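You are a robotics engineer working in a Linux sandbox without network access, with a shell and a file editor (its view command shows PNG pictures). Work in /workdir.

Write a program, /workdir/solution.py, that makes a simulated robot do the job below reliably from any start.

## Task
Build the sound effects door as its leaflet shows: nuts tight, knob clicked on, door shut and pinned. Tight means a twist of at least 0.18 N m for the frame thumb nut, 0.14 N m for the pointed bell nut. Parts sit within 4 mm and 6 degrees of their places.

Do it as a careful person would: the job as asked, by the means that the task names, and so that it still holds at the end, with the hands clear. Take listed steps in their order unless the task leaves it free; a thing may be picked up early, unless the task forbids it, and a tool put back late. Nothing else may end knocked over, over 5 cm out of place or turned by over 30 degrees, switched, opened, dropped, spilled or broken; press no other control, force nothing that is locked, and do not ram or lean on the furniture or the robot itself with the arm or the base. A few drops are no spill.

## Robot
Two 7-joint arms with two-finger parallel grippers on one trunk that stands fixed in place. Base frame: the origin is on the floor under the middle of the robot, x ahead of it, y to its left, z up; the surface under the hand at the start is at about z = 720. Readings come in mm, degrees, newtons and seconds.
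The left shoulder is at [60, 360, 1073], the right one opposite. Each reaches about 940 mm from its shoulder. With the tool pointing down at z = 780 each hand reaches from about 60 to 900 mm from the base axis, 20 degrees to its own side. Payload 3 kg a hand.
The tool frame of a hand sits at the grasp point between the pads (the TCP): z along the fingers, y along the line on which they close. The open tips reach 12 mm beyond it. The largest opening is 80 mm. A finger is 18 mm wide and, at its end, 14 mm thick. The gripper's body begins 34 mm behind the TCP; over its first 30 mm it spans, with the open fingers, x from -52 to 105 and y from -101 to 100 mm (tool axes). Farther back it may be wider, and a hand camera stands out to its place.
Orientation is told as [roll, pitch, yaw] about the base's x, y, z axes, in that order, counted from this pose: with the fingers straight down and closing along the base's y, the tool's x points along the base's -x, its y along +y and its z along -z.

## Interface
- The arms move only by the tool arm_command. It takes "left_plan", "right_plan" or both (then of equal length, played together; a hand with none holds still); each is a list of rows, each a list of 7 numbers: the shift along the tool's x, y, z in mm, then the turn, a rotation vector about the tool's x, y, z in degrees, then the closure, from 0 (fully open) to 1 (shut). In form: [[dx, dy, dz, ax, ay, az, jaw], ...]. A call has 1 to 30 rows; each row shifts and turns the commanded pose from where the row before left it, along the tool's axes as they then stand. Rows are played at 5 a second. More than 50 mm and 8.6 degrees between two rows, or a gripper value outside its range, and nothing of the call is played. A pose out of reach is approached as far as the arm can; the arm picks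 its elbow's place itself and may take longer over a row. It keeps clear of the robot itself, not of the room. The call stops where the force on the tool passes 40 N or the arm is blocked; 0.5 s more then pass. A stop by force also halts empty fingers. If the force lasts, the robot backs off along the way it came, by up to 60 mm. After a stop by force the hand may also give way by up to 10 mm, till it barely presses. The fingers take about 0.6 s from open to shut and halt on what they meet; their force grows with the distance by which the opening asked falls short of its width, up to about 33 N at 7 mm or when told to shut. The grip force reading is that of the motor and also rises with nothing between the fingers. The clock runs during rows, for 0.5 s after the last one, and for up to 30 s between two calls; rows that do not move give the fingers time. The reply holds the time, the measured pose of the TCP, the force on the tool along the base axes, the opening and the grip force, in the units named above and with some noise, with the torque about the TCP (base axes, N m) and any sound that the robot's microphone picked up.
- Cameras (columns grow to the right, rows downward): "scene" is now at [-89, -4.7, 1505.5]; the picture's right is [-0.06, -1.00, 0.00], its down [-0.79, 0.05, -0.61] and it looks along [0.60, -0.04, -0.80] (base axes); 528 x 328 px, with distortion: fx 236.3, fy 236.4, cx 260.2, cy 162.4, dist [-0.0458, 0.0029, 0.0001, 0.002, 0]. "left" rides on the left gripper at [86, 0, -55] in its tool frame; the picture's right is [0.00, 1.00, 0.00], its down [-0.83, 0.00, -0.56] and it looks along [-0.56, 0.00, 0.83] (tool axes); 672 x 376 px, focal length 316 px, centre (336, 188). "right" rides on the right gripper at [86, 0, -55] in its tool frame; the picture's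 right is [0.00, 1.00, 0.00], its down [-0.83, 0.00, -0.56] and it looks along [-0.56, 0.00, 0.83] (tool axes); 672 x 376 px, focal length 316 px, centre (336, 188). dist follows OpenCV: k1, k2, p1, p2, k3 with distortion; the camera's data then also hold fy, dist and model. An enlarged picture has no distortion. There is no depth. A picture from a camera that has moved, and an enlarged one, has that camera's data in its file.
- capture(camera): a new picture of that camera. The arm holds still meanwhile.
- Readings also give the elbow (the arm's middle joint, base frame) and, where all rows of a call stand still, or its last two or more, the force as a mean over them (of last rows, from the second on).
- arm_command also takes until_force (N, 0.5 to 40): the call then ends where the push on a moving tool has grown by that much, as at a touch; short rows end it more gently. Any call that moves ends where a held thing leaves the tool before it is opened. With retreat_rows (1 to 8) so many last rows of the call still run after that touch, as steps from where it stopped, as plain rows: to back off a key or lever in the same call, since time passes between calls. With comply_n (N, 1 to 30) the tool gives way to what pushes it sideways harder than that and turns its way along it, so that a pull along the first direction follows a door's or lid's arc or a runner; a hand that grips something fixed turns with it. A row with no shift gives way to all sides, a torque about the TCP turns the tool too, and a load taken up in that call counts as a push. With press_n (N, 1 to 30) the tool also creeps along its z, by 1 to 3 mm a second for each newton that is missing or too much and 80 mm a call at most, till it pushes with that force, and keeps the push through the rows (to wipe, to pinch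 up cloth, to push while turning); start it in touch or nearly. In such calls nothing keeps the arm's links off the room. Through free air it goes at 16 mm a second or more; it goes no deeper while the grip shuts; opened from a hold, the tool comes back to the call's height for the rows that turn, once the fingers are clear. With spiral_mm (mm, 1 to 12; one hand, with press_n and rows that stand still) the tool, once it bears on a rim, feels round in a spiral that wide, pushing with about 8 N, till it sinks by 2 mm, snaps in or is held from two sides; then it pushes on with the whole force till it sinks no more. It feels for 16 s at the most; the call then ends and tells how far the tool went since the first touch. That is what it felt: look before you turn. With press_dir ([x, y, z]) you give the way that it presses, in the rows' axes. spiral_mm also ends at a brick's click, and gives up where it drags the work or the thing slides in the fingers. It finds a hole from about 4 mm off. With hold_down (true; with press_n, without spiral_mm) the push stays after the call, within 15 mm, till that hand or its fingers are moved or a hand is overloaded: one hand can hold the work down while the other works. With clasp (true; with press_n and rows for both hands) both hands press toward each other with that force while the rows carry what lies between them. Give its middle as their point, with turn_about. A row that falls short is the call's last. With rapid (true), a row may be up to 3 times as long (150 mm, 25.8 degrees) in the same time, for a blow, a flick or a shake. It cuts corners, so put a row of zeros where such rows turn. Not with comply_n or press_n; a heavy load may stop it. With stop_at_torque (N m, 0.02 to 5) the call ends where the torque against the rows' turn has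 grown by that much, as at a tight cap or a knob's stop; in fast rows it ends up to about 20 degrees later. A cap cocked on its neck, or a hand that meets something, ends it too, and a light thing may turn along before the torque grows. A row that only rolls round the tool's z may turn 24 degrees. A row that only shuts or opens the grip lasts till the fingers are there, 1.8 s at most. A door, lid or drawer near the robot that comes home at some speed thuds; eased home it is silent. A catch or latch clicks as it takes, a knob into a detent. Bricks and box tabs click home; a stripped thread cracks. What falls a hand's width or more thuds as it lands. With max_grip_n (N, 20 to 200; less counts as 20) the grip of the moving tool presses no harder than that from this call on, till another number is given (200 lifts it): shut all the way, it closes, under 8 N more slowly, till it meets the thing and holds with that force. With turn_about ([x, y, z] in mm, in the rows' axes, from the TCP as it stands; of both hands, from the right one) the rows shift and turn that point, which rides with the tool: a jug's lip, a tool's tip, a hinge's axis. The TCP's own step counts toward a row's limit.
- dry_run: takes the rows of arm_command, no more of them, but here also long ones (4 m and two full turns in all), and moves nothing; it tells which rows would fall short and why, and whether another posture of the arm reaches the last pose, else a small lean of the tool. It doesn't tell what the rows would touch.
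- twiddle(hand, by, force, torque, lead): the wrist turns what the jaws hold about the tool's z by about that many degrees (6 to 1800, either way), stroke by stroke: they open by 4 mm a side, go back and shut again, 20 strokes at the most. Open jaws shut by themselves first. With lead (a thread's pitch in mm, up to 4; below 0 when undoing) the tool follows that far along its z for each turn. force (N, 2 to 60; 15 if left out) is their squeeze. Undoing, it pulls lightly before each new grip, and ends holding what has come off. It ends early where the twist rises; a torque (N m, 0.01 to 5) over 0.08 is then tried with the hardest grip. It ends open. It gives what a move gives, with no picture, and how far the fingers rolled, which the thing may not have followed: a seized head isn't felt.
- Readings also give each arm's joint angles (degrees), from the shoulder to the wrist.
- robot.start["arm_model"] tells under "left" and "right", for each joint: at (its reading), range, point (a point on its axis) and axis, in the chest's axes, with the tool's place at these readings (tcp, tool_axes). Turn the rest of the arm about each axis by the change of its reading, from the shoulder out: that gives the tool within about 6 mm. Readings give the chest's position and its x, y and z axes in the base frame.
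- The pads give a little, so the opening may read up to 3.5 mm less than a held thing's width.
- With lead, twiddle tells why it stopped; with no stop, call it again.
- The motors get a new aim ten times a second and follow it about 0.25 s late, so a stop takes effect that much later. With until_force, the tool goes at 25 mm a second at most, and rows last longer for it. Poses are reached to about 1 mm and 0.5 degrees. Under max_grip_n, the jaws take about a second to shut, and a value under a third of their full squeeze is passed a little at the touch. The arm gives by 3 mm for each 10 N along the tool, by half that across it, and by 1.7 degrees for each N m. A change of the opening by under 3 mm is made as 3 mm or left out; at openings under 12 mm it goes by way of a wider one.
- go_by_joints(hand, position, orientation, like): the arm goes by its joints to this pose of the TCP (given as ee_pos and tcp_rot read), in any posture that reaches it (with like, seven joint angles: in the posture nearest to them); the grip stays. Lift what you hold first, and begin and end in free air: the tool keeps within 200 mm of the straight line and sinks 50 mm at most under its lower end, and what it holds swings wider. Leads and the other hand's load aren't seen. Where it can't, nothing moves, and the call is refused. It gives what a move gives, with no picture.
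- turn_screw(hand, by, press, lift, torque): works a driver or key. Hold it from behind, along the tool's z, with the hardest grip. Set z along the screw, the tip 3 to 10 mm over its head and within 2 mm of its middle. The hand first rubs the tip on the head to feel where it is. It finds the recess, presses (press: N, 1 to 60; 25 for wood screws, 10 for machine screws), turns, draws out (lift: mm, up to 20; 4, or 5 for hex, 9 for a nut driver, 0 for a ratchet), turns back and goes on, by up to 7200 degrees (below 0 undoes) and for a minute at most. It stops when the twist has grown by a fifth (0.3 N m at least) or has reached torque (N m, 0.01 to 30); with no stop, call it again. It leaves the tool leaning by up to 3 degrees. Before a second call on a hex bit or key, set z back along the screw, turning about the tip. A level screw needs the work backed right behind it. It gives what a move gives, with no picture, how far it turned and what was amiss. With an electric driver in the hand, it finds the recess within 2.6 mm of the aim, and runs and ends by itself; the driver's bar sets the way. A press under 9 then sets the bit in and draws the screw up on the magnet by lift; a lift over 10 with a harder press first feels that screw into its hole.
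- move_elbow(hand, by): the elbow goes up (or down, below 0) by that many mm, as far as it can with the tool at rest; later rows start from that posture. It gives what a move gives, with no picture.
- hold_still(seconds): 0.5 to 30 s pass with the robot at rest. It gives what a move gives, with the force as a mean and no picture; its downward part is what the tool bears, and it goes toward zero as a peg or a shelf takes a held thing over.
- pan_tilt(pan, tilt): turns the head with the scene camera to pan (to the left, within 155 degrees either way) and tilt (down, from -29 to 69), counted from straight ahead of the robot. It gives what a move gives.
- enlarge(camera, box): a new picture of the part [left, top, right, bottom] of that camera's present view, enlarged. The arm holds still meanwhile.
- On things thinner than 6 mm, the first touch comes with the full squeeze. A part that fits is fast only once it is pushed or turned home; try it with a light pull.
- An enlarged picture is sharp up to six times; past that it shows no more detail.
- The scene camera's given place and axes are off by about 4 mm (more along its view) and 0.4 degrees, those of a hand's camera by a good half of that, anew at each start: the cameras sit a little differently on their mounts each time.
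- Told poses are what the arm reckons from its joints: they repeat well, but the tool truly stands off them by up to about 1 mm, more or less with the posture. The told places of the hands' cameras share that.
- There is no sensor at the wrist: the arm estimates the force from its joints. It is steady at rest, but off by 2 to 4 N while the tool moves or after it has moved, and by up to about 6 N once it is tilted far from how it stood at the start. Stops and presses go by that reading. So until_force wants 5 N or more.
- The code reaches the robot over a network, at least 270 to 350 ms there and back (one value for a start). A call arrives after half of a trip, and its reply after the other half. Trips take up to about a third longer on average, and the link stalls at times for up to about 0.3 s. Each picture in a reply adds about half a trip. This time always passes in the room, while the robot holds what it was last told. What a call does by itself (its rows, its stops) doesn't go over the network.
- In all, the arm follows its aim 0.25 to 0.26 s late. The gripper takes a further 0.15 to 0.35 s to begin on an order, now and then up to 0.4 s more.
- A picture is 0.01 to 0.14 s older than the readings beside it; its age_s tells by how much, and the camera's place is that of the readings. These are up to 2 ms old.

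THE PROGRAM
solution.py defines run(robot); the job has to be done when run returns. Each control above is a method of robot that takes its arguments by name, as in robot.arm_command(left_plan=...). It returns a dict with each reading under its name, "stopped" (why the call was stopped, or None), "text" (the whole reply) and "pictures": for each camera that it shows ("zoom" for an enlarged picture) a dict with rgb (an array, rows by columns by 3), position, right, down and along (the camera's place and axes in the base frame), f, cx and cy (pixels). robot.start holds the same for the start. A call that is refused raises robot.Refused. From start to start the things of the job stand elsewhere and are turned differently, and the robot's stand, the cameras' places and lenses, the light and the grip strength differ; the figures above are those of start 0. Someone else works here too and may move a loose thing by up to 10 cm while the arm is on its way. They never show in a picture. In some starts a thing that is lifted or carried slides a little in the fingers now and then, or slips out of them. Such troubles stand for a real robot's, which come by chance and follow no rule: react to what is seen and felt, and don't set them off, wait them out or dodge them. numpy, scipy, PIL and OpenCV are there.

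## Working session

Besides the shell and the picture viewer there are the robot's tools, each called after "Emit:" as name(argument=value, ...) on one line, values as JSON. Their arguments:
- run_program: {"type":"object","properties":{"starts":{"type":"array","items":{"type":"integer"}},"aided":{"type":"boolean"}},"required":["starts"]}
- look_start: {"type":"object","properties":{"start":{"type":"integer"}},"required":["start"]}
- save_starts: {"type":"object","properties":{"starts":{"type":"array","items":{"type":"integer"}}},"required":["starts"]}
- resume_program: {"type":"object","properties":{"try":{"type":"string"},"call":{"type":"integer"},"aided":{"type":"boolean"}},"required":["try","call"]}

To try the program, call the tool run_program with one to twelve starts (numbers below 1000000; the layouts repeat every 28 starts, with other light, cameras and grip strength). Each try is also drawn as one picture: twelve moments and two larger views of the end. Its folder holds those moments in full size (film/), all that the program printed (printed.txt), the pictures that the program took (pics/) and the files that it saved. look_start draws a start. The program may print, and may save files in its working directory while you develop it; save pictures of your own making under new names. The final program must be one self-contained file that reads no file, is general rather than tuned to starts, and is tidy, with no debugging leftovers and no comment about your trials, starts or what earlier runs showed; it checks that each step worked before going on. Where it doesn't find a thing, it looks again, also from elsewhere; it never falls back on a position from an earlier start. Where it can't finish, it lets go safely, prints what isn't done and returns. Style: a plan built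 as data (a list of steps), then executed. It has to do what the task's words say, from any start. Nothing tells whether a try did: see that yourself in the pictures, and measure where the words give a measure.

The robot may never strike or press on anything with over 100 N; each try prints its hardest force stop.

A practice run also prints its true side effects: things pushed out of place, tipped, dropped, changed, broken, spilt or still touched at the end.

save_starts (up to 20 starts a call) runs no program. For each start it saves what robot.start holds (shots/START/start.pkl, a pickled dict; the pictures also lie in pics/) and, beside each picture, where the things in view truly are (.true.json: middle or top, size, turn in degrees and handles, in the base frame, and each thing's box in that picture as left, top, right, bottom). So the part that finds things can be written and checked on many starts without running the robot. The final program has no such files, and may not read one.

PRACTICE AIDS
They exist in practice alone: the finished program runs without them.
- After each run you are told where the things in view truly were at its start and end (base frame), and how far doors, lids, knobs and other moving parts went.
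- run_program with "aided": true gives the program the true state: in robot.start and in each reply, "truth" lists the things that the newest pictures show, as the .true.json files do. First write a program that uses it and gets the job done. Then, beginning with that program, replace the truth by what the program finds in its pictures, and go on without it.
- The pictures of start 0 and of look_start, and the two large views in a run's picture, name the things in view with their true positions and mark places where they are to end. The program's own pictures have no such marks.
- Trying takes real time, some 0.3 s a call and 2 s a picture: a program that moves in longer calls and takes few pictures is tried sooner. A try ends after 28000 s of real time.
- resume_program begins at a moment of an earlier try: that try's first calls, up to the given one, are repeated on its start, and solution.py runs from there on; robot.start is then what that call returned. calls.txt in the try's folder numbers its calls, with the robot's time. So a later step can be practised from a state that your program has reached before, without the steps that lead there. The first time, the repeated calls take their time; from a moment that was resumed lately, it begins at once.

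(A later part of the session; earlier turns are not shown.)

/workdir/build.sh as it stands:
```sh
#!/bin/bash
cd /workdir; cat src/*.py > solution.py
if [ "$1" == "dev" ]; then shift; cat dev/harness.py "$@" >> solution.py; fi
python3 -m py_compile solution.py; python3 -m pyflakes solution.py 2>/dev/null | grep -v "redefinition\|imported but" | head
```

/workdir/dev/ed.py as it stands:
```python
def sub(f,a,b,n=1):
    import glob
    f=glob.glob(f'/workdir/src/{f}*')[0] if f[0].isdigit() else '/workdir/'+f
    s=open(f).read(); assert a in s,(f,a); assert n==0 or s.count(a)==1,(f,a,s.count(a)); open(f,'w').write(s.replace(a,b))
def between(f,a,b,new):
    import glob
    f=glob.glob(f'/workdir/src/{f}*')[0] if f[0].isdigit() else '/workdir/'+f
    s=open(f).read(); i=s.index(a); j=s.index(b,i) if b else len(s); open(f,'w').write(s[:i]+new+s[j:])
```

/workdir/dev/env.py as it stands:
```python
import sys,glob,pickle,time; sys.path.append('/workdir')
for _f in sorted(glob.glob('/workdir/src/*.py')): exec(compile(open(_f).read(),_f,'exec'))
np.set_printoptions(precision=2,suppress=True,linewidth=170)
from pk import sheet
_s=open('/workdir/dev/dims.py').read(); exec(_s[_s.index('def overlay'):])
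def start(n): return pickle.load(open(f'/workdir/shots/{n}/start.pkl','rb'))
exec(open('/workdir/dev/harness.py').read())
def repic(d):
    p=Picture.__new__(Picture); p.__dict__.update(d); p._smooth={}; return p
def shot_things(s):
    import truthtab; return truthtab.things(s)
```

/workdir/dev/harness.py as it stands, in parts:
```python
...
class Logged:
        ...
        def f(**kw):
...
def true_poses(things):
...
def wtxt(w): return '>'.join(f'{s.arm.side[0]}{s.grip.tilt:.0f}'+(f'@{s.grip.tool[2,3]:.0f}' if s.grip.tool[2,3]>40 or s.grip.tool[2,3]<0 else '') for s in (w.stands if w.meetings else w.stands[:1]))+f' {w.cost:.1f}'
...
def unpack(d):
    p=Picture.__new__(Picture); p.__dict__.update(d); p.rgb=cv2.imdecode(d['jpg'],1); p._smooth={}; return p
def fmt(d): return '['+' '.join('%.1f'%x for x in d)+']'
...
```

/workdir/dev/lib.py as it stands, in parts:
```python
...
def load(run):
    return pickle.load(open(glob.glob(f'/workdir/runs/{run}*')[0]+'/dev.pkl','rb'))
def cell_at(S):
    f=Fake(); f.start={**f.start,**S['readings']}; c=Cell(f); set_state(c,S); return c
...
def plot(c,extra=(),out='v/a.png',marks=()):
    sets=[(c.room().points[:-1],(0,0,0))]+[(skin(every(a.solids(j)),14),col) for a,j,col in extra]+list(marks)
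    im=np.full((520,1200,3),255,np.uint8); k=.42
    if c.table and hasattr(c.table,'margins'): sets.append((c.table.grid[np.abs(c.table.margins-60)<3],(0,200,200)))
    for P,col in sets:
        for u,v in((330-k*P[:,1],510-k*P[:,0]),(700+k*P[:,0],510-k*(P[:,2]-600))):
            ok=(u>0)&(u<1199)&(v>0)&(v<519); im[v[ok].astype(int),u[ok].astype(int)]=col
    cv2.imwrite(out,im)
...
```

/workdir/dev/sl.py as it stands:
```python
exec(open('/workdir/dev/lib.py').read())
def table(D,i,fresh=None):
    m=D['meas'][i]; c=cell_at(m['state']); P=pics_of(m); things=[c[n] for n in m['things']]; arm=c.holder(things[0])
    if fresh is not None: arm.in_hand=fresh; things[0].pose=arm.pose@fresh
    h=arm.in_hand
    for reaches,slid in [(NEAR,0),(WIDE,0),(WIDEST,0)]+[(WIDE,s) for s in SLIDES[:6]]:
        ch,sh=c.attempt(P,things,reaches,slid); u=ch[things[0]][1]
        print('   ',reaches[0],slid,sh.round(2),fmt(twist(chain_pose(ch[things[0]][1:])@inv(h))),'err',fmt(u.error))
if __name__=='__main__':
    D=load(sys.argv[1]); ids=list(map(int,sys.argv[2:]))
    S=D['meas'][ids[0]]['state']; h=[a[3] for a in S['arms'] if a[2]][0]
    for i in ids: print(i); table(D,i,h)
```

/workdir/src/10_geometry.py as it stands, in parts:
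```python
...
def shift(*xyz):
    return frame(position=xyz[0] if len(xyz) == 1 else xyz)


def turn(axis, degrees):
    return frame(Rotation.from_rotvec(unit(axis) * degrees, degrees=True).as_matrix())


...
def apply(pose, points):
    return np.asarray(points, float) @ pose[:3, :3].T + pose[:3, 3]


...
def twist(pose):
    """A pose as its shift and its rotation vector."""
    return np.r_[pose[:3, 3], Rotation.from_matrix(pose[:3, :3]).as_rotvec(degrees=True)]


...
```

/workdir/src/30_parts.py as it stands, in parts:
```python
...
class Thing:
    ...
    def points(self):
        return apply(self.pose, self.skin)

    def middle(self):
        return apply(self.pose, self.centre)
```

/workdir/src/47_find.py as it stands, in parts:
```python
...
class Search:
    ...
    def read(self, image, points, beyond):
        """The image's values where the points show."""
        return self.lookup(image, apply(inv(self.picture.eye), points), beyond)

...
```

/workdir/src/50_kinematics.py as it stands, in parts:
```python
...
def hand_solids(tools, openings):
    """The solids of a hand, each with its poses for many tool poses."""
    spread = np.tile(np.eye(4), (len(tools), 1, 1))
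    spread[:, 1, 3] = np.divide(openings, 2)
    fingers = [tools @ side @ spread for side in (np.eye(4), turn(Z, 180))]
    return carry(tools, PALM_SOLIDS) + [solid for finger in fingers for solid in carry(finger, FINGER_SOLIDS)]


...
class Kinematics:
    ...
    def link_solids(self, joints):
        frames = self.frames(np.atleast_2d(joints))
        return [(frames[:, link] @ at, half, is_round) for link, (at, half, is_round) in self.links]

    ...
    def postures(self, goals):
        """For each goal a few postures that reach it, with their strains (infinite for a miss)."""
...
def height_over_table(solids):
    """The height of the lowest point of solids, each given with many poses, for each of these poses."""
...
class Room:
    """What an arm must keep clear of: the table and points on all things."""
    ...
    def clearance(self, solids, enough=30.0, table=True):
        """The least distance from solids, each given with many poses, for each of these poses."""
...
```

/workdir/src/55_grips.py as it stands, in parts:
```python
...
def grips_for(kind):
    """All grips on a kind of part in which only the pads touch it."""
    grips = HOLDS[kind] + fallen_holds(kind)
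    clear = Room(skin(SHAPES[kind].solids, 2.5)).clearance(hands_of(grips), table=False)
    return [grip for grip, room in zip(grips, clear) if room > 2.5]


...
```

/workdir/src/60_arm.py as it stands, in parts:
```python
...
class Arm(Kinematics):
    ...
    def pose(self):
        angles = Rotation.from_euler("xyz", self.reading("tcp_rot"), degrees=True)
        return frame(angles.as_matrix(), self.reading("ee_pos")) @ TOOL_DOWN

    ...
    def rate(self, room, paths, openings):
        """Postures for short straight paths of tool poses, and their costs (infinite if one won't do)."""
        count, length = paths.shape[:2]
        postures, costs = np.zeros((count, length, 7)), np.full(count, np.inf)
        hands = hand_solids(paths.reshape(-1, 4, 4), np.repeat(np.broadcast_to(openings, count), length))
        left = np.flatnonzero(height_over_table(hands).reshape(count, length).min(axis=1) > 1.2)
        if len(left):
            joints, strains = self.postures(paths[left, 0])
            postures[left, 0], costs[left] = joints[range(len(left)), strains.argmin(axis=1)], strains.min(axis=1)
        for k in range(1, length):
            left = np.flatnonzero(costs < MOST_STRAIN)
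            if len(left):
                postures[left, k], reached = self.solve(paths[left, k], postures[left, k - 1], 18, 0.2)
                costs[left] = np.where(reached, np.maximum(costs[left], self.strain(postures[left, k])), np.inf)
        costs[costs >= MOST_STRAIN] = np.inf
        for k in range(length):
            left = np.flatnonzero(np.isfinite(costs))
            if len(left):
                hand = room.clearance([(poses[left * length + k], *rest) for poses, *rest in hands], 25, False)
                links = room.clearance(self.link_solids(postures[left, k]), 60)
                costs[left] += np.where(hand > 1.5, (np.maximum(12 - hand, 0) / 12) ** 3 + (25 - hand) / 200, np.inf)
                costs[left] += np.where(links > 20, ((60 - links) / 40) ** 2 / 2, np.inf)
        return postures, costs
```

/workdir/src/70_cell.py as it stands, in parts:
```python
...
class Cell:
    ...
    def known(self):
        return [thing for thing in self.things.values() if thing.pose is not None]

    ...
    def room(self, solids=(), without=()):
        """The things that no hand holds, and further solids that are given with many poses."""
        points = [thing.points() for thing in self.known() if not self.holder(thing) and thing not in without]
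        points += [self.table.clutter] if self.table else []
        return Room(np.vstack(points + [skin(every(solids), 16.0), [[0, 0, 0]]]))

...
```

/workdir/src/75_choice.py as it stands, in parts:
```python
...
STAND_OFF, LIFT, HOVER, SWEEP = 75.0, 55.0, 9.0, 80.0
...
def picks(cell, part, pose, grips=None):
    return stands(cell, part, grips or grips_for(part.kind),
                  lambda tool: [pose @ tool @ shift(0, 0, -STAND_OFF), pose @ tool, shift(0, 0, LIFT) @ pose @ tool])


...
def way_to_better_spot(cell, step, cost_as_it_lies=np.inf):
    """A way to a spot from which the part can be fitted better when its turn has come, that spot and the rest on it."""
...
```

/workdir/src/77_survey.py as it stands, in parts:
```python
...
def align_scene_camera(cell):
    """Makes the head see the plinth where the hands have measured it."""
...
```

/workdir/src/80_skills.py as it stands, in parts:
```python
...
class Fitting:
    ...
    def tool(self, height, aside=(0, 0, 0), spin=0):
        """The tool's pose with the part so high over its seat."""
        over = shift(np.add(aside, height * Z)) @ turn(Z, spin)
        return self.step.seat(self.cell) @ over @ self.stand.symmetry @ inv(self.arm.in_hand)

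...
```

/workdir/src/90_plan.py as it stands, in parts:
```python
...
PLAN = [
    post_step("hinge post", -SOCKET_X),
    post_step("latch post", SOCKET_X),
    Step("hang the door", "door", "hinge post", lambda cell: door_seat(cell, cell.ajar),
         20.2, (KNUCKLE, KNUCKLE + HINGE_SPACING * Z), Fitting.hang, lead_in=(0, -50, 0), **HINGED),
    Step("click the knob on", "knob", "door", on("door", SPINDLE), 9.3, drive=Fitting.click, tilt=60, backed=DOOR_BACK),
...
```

View /workdir/v/a.png

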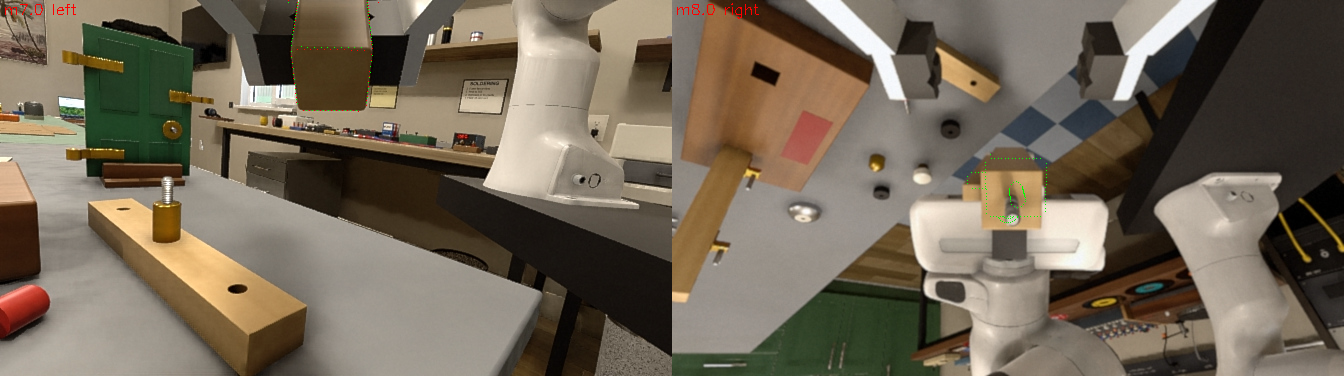

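```bash
cd /workdir && sed -i 's/^SLIDES = .*/SLIDES = (2, -2, 4, -4, 6.5, -6.5, 9, -9, 13, -13, 20, -20)/' src/70_cell.py && python3 dev/sl.py 030_start15 8 | head -6; cut -c1-170 runs/030_start1/log.txt | grep -v " f[0-9]* \| m[0-9]* " | head -40; cat dev/why.py | head -30; cat > /tmp/k.py <<'EOF'
exec(open('/workdir/dev/lib.py').read())
D=load('030_start1'); print(list(D['states']))
for lab in ('bring knob','end'):
    c=cell_at(D['states'][lab]); k=c['knob']; print(lab,k.middle(),[np.linalg.norm((k.middle()-a.shoulder)[:2]) for a in c.arms], c.ajar)
    print([(s.arm.side,round(s.grip.tilt),round(s.cost,1)) for s in picks(c,k,k.pose)])
    a=c.arms[0]
    for g in grips_for('knob'):
        if not g.fits: continue
        T=np.array([[k.pose@turn(Z,s)@g.tool@shift(0,0,-STAND_OFF),k.pose@turn(Z,s)@g.tool,shift(0,0,LIFT)@k.pose@turn(Z,s)@g.tool] for s in range(0,360,10)])
        j,st=a.postures(T[:,1]); i=st.min(axis=1).argmin(); p,cs=a.rate(c.room(without=[k]),T,g.opening)
        print(round(g.tilt),g.tool[:3,3].round(1),'strain',st.min().round(1),j[i,st[i].argmin()].round(),'cost',cs.min().round(1),'height',height_over_table(hand_solids(T[i:i+1,1],g.opening)).round(1))
    break
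EOF
python3 /tmp/k.py
```

```text
8
    1.5 0 [0.36] [0.1 1.5 1.9 0.6 -0.2 0.1] err [1.4 0.7 0.6 0.5 0.2 0.2]
    5 0 [0.36] [-1.8 -0.2 1.8 -0.3 0.2 -0.8] err [1.7 0.7 0.6 0.4 0.2 0.2]
    12 0 [0.45] [4.8 0.9 6.9 -0.1 -1.9 -0.6] err [2.1 0.8 0.8 0.4 0.2 0.2]
    5 2 [0.38] [-0.5 0.1 4.1 0.6 0.8 0.4] err [1.9 0.7 0.7 0.5 0.2 0.2]
    5 -2 [0.91] [-2.7 2.1 0.5 0.2 -1.9 0.0] err [1.4 0.5 0.6 0.3 0.1 0.2]
lenses [0.4 0.2 -1.3 -0.2 -0.1 -0.1] [-0.2 -2.2 -6.4 -0.1 0.2 0.1] [-2.0 3.9 0.8 0.2 -0.1 0.3] clutter 2238
  fetch second nut l14 1.1
  [69] arm_command left F=[0.8, -0.3, -0.6] z=736.8 w=24.7 stopped=stopped in row 8 (left hand): the force on the tool changed by as much as was asked; the commanded pose
  fetch dome l35 1.5
  [90] arm_command left F=[0.3, 1.0, -0.8] z=736.6 w=47.9 stopped=stopped in row 8 (left hand): the force on the tool changed by as much as was asked; the commanded pose 
== fit hinge post call 94 t=243 cpu=141 mem=419
  fetch hinge post l90@151>r120@-19>l45@153 2.7
  [130] REFUSED go_by_joints: it found no way there; nothing moved
[130] Trouble with the step 'stand the hinge post in its socket': go_by_joints was refused: it found no way there; nothing moved.
== recover 130 call 130 t=359 cpu=159 mem=419
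Traceback (most recent call last):
  File "solution.py", line 2883, in _
    mark(c,f'recover {c.robot.n}'); return old(c,*a,**k)
                                           ~~~^^^^^^^^^^
  File "solution.py", line 2693, in recover
    follow_moves(cell, overview)
    ~~~~~~~~~~~~^^^^^^^^^^^^^^^^
  File "solution.py", line 2084, in follow_moves
    unmoved = [score for score, pose, _ in found[:-1] if np.linalg.norm(apply(pose, thing.centre) - thing.middle()) < 8]
                                           ~~~~~^^^^^
TypeError: 'NoneType' object is not subscriptable

== end call 145 t=378 cpu=161 mem=419
# python3 dev/why.py layout part
exec(open('/workdir/dev/fake.py').read().split("if __name__")[0])
def setup(n):
    r=Kin(n); r.layout=n; c=Cell(r); find_kit(c); return c
def why(n,name):
    c=setup(n); st=[s for s in PLAN if s.part==name][0]; part=c[name]
    starts=first_stands(c,part)
    with foreseeing(c,st): ends=placings(c,st); s2=first_stands(c,part)
    f=lambda L:[f'{s.arm.side[0]}{s.grip.tilt:.0f}:{s.cost:.1f}' for s in sorted(L,key=lambda s:s.cost)[:6]]
    print(n,name,part.pose[:3,3].round(),'starts',f(starts),'later',f(s2),'ends',f(ends),'spots',len(free_spots(c,part)))
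    return c
if __name__=='__main__':
    for a in sys.argv[1:]:
        n,name=a.split(':'); why(int(n),name.replace('_',' '))
['bring hinge post', 'bring latch post', 'bring door', 'bring knob', 'bring pin', 'bring lintel', 'bring first nut', 'bring second nut', 'bring dome', 'bring bell nut', 'fit hinge post', 'recover 97', 'end']
bring knob [878.66 194.63 737.5 ] [np.float64(835.3112812991827), np.float64(988.8691018974707)] 2
[('left', 23, np.float64(0.9)), ('left', 14, np.float64(1.4)), ('left', 25, np.float64(0.3)), ('left', 23, np.float64(2.0)), ('left', 14, np.float64(1.3)), ('left', 35, np.float64(0.6)), ('left', 45, np.float64(1.0)), ('left', 46, np.float64(1.0)), ('left', 45, np.float64(0.9)), ('left', 25, np.float64(0.9)), ('left', 53, np.float64(0.6)), ('left', 45, np.float64(0.5)), ('left', 35, np.float64(0.4))]
0 [ 0.  0. 21.] strain inf [-11.  91.  -1. -16.   1. 107. -11.] cost inf height [9.]
0 [ 0.  0. 21.] strain inf [ -14.   95.   19.   -9.  -20.  104. -117.] cost inf height [9.]
14 [ 0.8  0.  22.8] strain 1.2 [-11.  81.  -1. -39.   1. 134. 178.] cost 1.2 height [9.]
14 [ 0.8  0.  22.8] strain 1.1 [-11.  81.  -1. -39.   1. 134.  -2.] cost 1.1 height [9.]
25 [ 1.5  0.  23.6] strain 0.2 [-15.  73.   4. -57.  12. 153. 146.] cost 0.2 height [9.]
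25 [ 1.5  0.  23.6] strain 0.1 [-11.  72.  -1. -60.   3. 157.  -3.] cost 0.2 height [9.]
35 [ 2.   0.  23.8] strain 0.2 [-20.  73.  13. -61.  27. 159. 118.] cost 0.4 height [9.]
35 [ 2.   0.  23.8] strain 0.2 [-11.  71.   0. -67.   4. 173.  -5.] cost 0.3 height [5.6]
45 [ 2.5  0.  23.7] strain 0.3 [  2.  74. -20. -61. -43. 159. -91.] cost 0.4 height [9.]
45 [ 2.5  0.  23.7] strain 0.2 [-13.  74.   2. -69.  -3. 188.  -0.] cost inf height [-12.7]
53 [ 2.8  0.  23.2] strain 0.3 [-26.  75.  22. -59.  59. 155.  73.] cost 0.4 height [7.4]
53 [ 2.8  0.  23.2] strain 0.4 [  5.  76. -26. -61. -56. 159. 106.] cost inf height [-26.9]
45 [ 9.   0.  23.7] strain 0.3 [  4.  73. -22. -63. -42. 160. -90.] cost 0.3 height [9.]
45 [ 9.   0.  23.7] strain 0.2 [-13.  72.   2. -72.  -4. 189.   0.] cost inf height [-12.7]
```

```bash
cd /workdir && python3 - <<'EOF'
exec(open('/workdir/dev/ed.py').read())
sub('dev/lib.py',"glob.glob(f'/workdir/runs/{run}*')[0]+","sorted(glob.glob(f'/workdir/runs/{run}*'))[0]+")
EOF
python3 /tmp/k.py; grep -i knob runs/030_start1/log.txt | head
```

```text
['bring hinge post', 'bring latch post', 'bring door', 'bring knob', 'bring pin', 'bring lintel', 'bring first nut', 'bring second nut', 'bring dome', 'bring bell nut', 'fit hinge post', 'recover 130', 'end']
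bring knob [943.66 388.62 737.5 ] [np.float64(884.2266217941204), np.float64(1158.2204243470062)] 105
[]
0 [ 0.  0. 21.] strain inf [  2.  91.  -1. -14.   1. 106.   2.] cost inf height [9.]
0 [ 0.  0. 21.] strain inf [  -8.   77.   18.  -44.  -21.  119. -117.] cost inf height [9.]
14 [ 0.8  0.  22.8] strain inf [ 2. 93. -1. -8.  1. 89.  1.] cost inf height [9.]
14 [ 0.8  0.  22.8] strain inf [  -4.   77.   13.  -39.  -13.  101. -117.] cost inf height [9.]
25 [ 1.5  0.  23.6] strain inf [  2.  70.  -0. -48.   1.  99.  -0.] cost inf height [9.]
25 [ 1.5  0.  23.6] strain inf [  -2.   78.    9.  -35.   -8.   88. -117.] cost inf height [9.]
35 [ 2.   0.  23.8] strain inf [  4.  71.  -3. -46.   2.  86.  -4.] cost inf height [9.]
35 [ 2.   0.  23.8] strain inf [  -2.   79.    8.  -31.   -4.   77. -117.] cost inf height [5.6]
45 [ 2.5  0.  23.7] strain 2.4 [  3.  90.  -4. -37.   2. 172. 183.] cost inf height [9.]
45 [ 2.5  0.  23.7] strain 2.3 [  3.  90.  -2. -37.  -2. 172.   5.] cost inf height [-12.7]
53 [ 2.8  0.  23.2] strain 3.5 [ -4.  92.  23. -34.  32. 171. 115.] cost inf height [7.4]
53 [ 2.8  0.  23.2] strain 3.3 [ -5.  92.  24. -34.  29. 172. -64.] cost inf height [-26.9]
45 [ 9.   0.  23.7] strain 1.1 [  4.  86.  -4. -45.   3. 176. 182.] cost inf height [9.]
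45 [ 9.   0.  23.7] strain 1.0 [  3.  86.  -2. -45.  -2. 176.   5.] cost inf height [-12.7]
  [12] f11 scene knob 0.97/0.43 [942.2 389.1 737.7] [941.0, 389.0, 733.0] yaw -36.0 tilt 0
  [41] f18 left knob 1.00/0.00 [941.4 388.6 737.6] [941.0, 389.0, 733.0] yaw -36.0 tilt 0
```

```bash
cd /workdir && cat > /tmp/k.py <<'EOF'
exec(open('/workdir/dev/lib.py').read())
D=load('030_start1')
c=cell_at(D['states']['bring knob']); k=c['knob']; a=c.arms[0]; room=c.room(without=[k]); first=None
for g in [g for g in grips_for('knob') if g.fits and g.tilt>40]:
    T=np.array([[k.pose@turn(Z,s)@g.tool@shift(0,0,-STAND_OFF),k.pose@turn(Z,s)@g.tool,shift(0,0,LIFT)@k.pose@turn(Z,s)@g.tool] for s in range(0,360,10)])
    j,st=a.postures(T[:,1]); print(round(g.tilt),g.tool[:3,3].round(1))
    for i in np.argsort(st.min(axis=1))[:5]:
        J=j[i,st[i].argmin()]; H=hand_solids(T[i:i+1,1],g.opening); first=J if g.tool[0,3]>8 and first is None else first
        if height_over_table(H)[0]>1: print('  ',i*10,'strain',st[i].min().round(1),'hand',room.clearance(H,25,False).round(1),'links',room.clearance(a.link_solids(J),60).round(),{t.name:Room(t.points()).clearance(H,25,False).round(1)[0] for t in c.known() if t is not k and Room(t.points()).clearance(H,25,False)<20},Room(c.table.clutter).clearance(H,25,False).round(1))
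plot(c,[(a,first,B)])
EOF
python3 /tmp/k.py
```

```text
45 [ 2.5  0.  23.7]
   180 strain 2.4 hand [25.] links [15.] {} [25.]
   190 strain 2.5 hand [25.] links [-11.] {} [25.]
   200 strain 3.5 hand [25.] links [-7.] {} [25.]
   170 strain 4.5 hand [25.] links [19.] {} [25.]
   0 strain inf hand [13.1] links [60.] {} [13.1]
45 [ 2.5  0.  23.7]
53 [ 2.8  0.  23.2]
   200 strain 3.5 hand [24.5] links [-11.] {} [25.]
   190 strain 3.6 hand [17.2] links [-15.] {'hinge post': np.float64(17.2)} [25.]
   180 strain 4.0 hand [18.2] links [-15.] {'hinge post': np.float64(18.2)} [25.]
   160 strain 4.8 hand [23.6] links [32.] {} [25.]
   210 strain 5.9 hand [25.] links [-18.] {} [25.]
53 [ 2.8  0.  23.2]
45 [ 9.   0.  23.7]
   180 strain 1.1 hand [24.8] links [15.] {} [25.]
   190 strain 1.1 hand [23.6] links [-12.] {} [25.]
   200 strain 1.4 hand [25.] links [-17.] {} [25.]
   170 strain 2.5 hand [23.7] links [18.] {} [25.]
   210 strain 2.6 hand [25.] links [-13.] {} [25.]
45 [ 9.   0.  23.7]
```

View /workdir/v/a.png

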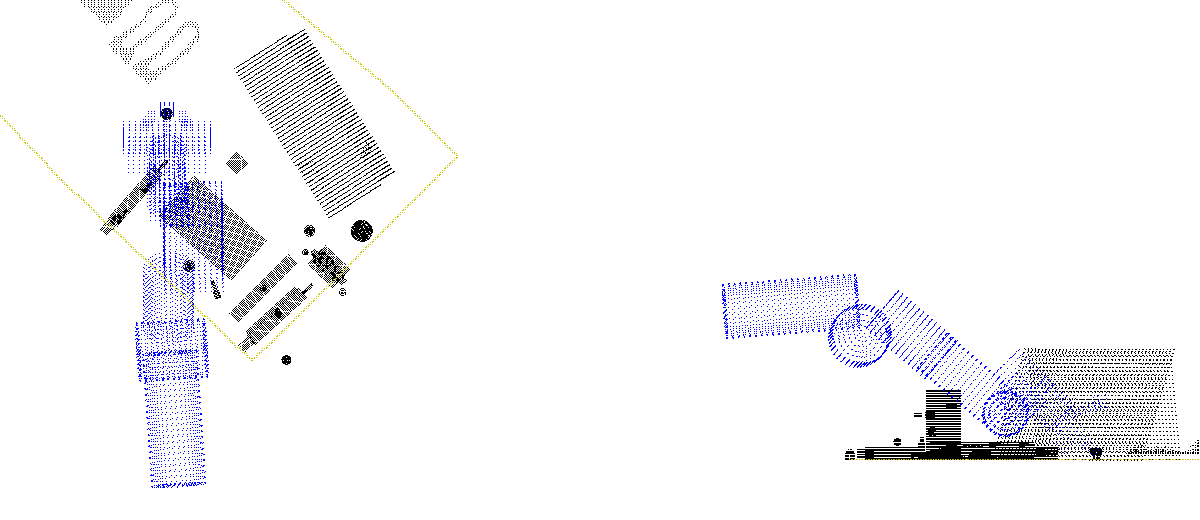

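```bash
cd /workdir && cat > /tmp/e.py <<'EOF'
exec(open('/workdir/dev/ed.py').read())
sub('60','np.where(links > 20, ((60 - links) / 40) ** 2 / 2, np.inf)','np.where(links > 10, ((60 - links) / 40) ** 2 / 2 + np.maximum(20 - links, 0) / 8, np.inf)')
EOF
python3 /tmp/e.py; cat > /tmp/k.py <<'EOF'
exec(open('/workdir/dev/lib.py').read())
D=load('030_start1')
c=cell_at(D['states']['bring knob']); k=c['knob']
print([(s.arm.side,round(s.grip.tilt),round(s.cost,1)) for s in picks(c,k,k.pose)])
w=way_to_better_spot(c,PLAN[3]); print(w and wtxt(w[0]))
EOF
python3 /tmp/k.py; cat dev/fake.py; cat dev/drops.py
```

```text
[('left', 45, np.float64(4.8)), ('left', 45, np.float64(3.8)), ('left', 45, np.float64(3.0))]
l45 3.8
# python3 dev/fake.py 0 1 2 : kinematic dry run with perfect sight
exec(open('/workdir/dev/lib.py').read())
import inspect as _insp, os
def callers(): 
    f=sys._getframe(); out={}
    while f: out.setdefault(f.f_code.co_name,f.f_locals); f=f.f_back
    return out
class Kin:
    class Refused(Exception): pass
    def __init__(s,n):
        s.start=start(n); s.n=0; s.clock=0; s.R={k:v for k,v in s.start.items() if k not in('pictures','truth')}; s.notes=[]
    def put(s,a,j):
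        T=a.tool(j); s.R[a.side+'_ee_pos']=T[:3,3]; s.R[a.side+'_tcp_rot']=told_angles(T); s.R[a.side+'_joint angles']=a.to_reading(j)
    def reply(s,**k): s.n+=1; return {**s.R,'stopped':None,**k}
    def arm_command(s,**kw):
        C=callers(); out={}
        for a in s.cell.arms:
            rows=kw.get(a.side+'_plan')
            if not rows: continue
            T,j=a.pose,a.joints; js=[]
            for r in rows:
                T=T@from_twist(np.array(r[:6])); j2,ok=a.solve(T[None],j[None],10,0.03)
                if not ok[0]: j2,ok=a.solve(T[None],j2,40,0)
                j=j2[0]; js.append(j)
            if gap(a.tool(j),T)[0]>3: out['stopped']='out of reach %.0f'%gap(a.tool(j),T)[0]
            if 'travel' in C:
                cl=s.cell.room(a.other.solids(a.other.joints)).clearance(a.link_solids(np.array(js)),30).min()
                if cl<8: s.notes.append(f'links {cl:.0f}')
            s.put(a,j); s.R[a.side+'_ee_pos']=T[:3,3]; s.R[a.side+'_tcp_rot']=told_angles(T); jaw=rows[-1][6]
            s.R[a.side+'_grip_width']=80*(1-jaw) if jaw<1 else C['close_on']['grip'].width-1 if 'close_on' in C else a.opening if a.load else 0
        if 'set_down' in C and 'until_force' in kw: out['stopped']='touch'
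        if 'nudge' in C: out['heard']='snap'
        return s.reply(**out)
    def go_by_joints(s,hand,like,**k):
        a=[a for a in s.cell.arms if a.side==hand][0]; s.put(a,a.from_reading(like)); return s.reply()
    def twiddle(s,hand,**k):
        s.R[hand+'_grip_width']=34; return s.reply(stopped='torque asked for')
Arm.capture=lambda a:None
Cell.enlarge=lambda *a:[]
Cell.measure=lambda *a,**k:[]
Cell.overview=lambda c,*a:c.park()
def follow_moves(*a): pass
def inspect(c,st,p): c[st.part].pose=st.seat(c)
STORED={}
for d in sorted(glob.glob('/workdir/runs/*/dev.pkl')):
    if int(d.split('/')[-2][:3])>=25: STORED[int(d.split('start')[1].split('/')[0])%28]=d
def find_kit(c):
    c.robot.cell=c; globals()['TRIES']=2; n=c.robot.layout; hull=True
    for name,T in true_poses(shot_things(n)).items(): c[name].pose=T
    if c['pin'].pose is None: c['pin'].pose=on_table(800,330,0)@LAID_OUT['pin']
    f=f'/workdir/dev/tables/{n}.pkl'
    if os.path.exists(f):
        S=pickle.load(open(f,'rb')); keep={k:t.pose for k,t in c.things.items()}; set_state(c,{**S,'arms':[(0.,LENS,None,None,None)]*2})
        for k,t in c.things.items():
            t.rest=LAID_OUT[t.kind]; t.fitted_by=None
            if keep[k] is not None: t.pose=keep[k]
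    else: hull_bare(c)
    if JIT:
        rng=np.random.default_rng(JIT+n)
        for t in c.known():
            if t.name not in('door','door rest'): t.pose=on_table(*(t.spot()[:2,3]+rng.normal(0,1.5,2)),azimuth(t.spot()[:3,0])+rng.normal(0,.5))@t.rest
    c.park()
JIT=int(os.environ.get('JIT',0))
_fetch=fetch
_choose=choose_ajar
def choose_ajar(c):
    _choose(c)
    if c.ajar>2: c.robot.notes.append(f'MO ajar {c.ajar}')
_watch=watch_posts
def watch_posts(c,st,s):
    r=_watch(c,st,s)
    if os.environ.get('ALL'): c.robot.notes.append(f'w{s.arm.side[0]}{len(r[0])} {r[1]:.1f}')
    return r
def fetch(c,part,way): c.robot.notes.append(('' if 'move_to_better_spot' not in callers() else 'MOVE ')+f'{part.name[:5]} {wtxt(way)}'); return _fetch(c,part,way)
def dry(n):
    r=Kin(n); r.layout=n; t=time.process_time(); g=globals(); g['print']=lambda *a:r.notes.append('!! '+' '.join(map(str,a)).replace('Trouble with the step ','')) if 'is built' not in a[0] else 0
    try: real_run(r)
    except Exception: r.notes.append(traceback.format_exc(-2)[-600:].join(('Tr ','')))
    del g['print']; print(n,' | '.join(x for x in r.notes if os.environ.get('ALL') or x[:2] in('!!','Tr','MO') or '>' in x or x.startswith('links')),'%.0fs'%(time.process_time()-t),flush=True); return r
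if __name__=='__main__':
    for n in map(int,sys.argv[1:]): dry(n)

# ---- practice: let parts fall on purpose
DROP_P=0.6; DROP_ONLY=None
def drop_hook(robot):
    rng=np.random.default_rng(int(abs(sum(robot.start['left_ee_pos']))*10)); plan={}; g=globals(); armed={}
    for st in PLAN:
        if (rng.random()<DROP_P if not DROP_ONLY else st.part in DROP_ONLY) and st.drive: plan[st.part]=int(rng.integers(3,24))
    if RESUME and not DROP_ONLY:
        for n in list(plan):
            if n in RESUME_DROPPED: del plan[n]
    log('drop plan',plan)
    @wrap(g,'pick_up')
    def _(old,c,part,stand):
        old(c,part,stand)
        if part.name in plan: armed[part.name]=plan.pop(part.name)
    @wrap(Arm,'play')
    def _(old,a,poses,**k):
        name=a.load and a.load.name
        if name in armed and sys._getframe(2).f_code.co_name=='travel':
            n=armed[name]
            if n>=len(poses)-2: armed[name]=max(n-len(poses),2); return old(a,poses,**k)
            del armed[name]; ps=list(poses[:n+3]); steps=[twist(inv(p)@q) for p,q in zip([a.pose]+ps,ps)]
            rows=[[*map(float,s),1.0 if i<n-1 else max(0.,1-(a.opening+22)/80)] for i,s in enumerate(steps)]
            a.cell.call('arm_command',**{a.side+'_plan':rows+[[0]*6+rows[-1][6:]]*4}); r=old(a,[a.pose]*5)
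            head(f'[{a.cell.robot.n}] DROP {name} row {n} at',fmt(a.pose[:3,3]),'w',a.opening); a.cell.dropped=getattr(a.cell,'dropped',[])+[name]
            r['stopped']='the held thing left the tool'; return r
        return old(a,poses,**k)
import sys
class _D:
    def __contains__(s,n): return n in pickle.loads(zlib.decompress(base64.b64decode(RESUME)))['extra'].get('dropped',[])
RESUME_DROPPED=_D()
HOOKS.append(drop_hook)
```

```bash
cd /workdir && sed -i "s/co_name=='travel'/co_name=='follow'/" dev/drops.py && (OMP_NUM_THREADS=1 python3 dev/fake.py 1 & OMP_NUM_THREADS=1 python3 dev/fake.py 16; wait) | cut -c1-600; cat > /tmp/k.py <<'EOF'
exec(open('/workdir/dev/lib.py').read())
# alignment of the scene camera, offline, on start 16
D=load('030_start16'); f=D['finds'][0]; S=D['states']['bring hinge post']; c=cell_at(S)
i=[k for k,f in enumerate(D['finds']) if f['pic']['camera']!='scene'][0]
c=cell_at(D['finds'][i]['state']); p=unpack(D['finds'][0]['pic']); p.lens=c.scene_lens; p.eye=p.stance@p.lens
T=true_poses(shot_things(16)); print('before',{n:fmt((c[n].middle()-apply(T[n],c[n].centre))[:2]) for n in('plinth','door','lintel','knob','dome')})
c['plinth'].pose=T['plinth']; c.overview=lambda:p; align_scene_camera(c)
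print('after',{n:fmt((c[n].middle()-apply(T[n],c[n].centre))[:2]) for n in('plinth','door','lintel','knob','dome')},fmt(twist(c.scene_lens)))
EOF
python3 /tmp/k.py; ./build.sh dev
```

```text
16 MOVE knob l25 0.5 | MOVE pin l90 0.4 | hinge l90@75>r45@153 1.3 | latch r90@-17>l45@153 1.6 | pin r90>l10@45 2.0 95s
1 MO ajar 105 | MOVE knob l45 4.0 | MOVE secon l14 1.1 | MOVE dome l14 1.2 | hinge l90@151>r120@-19>l45@153 2.7 | latch r90@45>l45@153 1.5 | pin r65>l20@45 2.8 183s
before {'plinth': '[-2.0 9.3]', 'door': '[0.1 9.4]', 'lintel': '[-0.9 8.7]', 'knob': '[-1.7 11.9]', 'dome': '[-0.7 10.8]'}
after {'plinth': '[0.0 0.0]', 'door': '[-1.8 1.4]', 'lintel': '[-0.1 1.2]', 'knob': '[2.4 -0.1]', 'dome': '[0.7 0.8]'} [0.2 5.6 -0.1 0.4 0.4 0.5]
```

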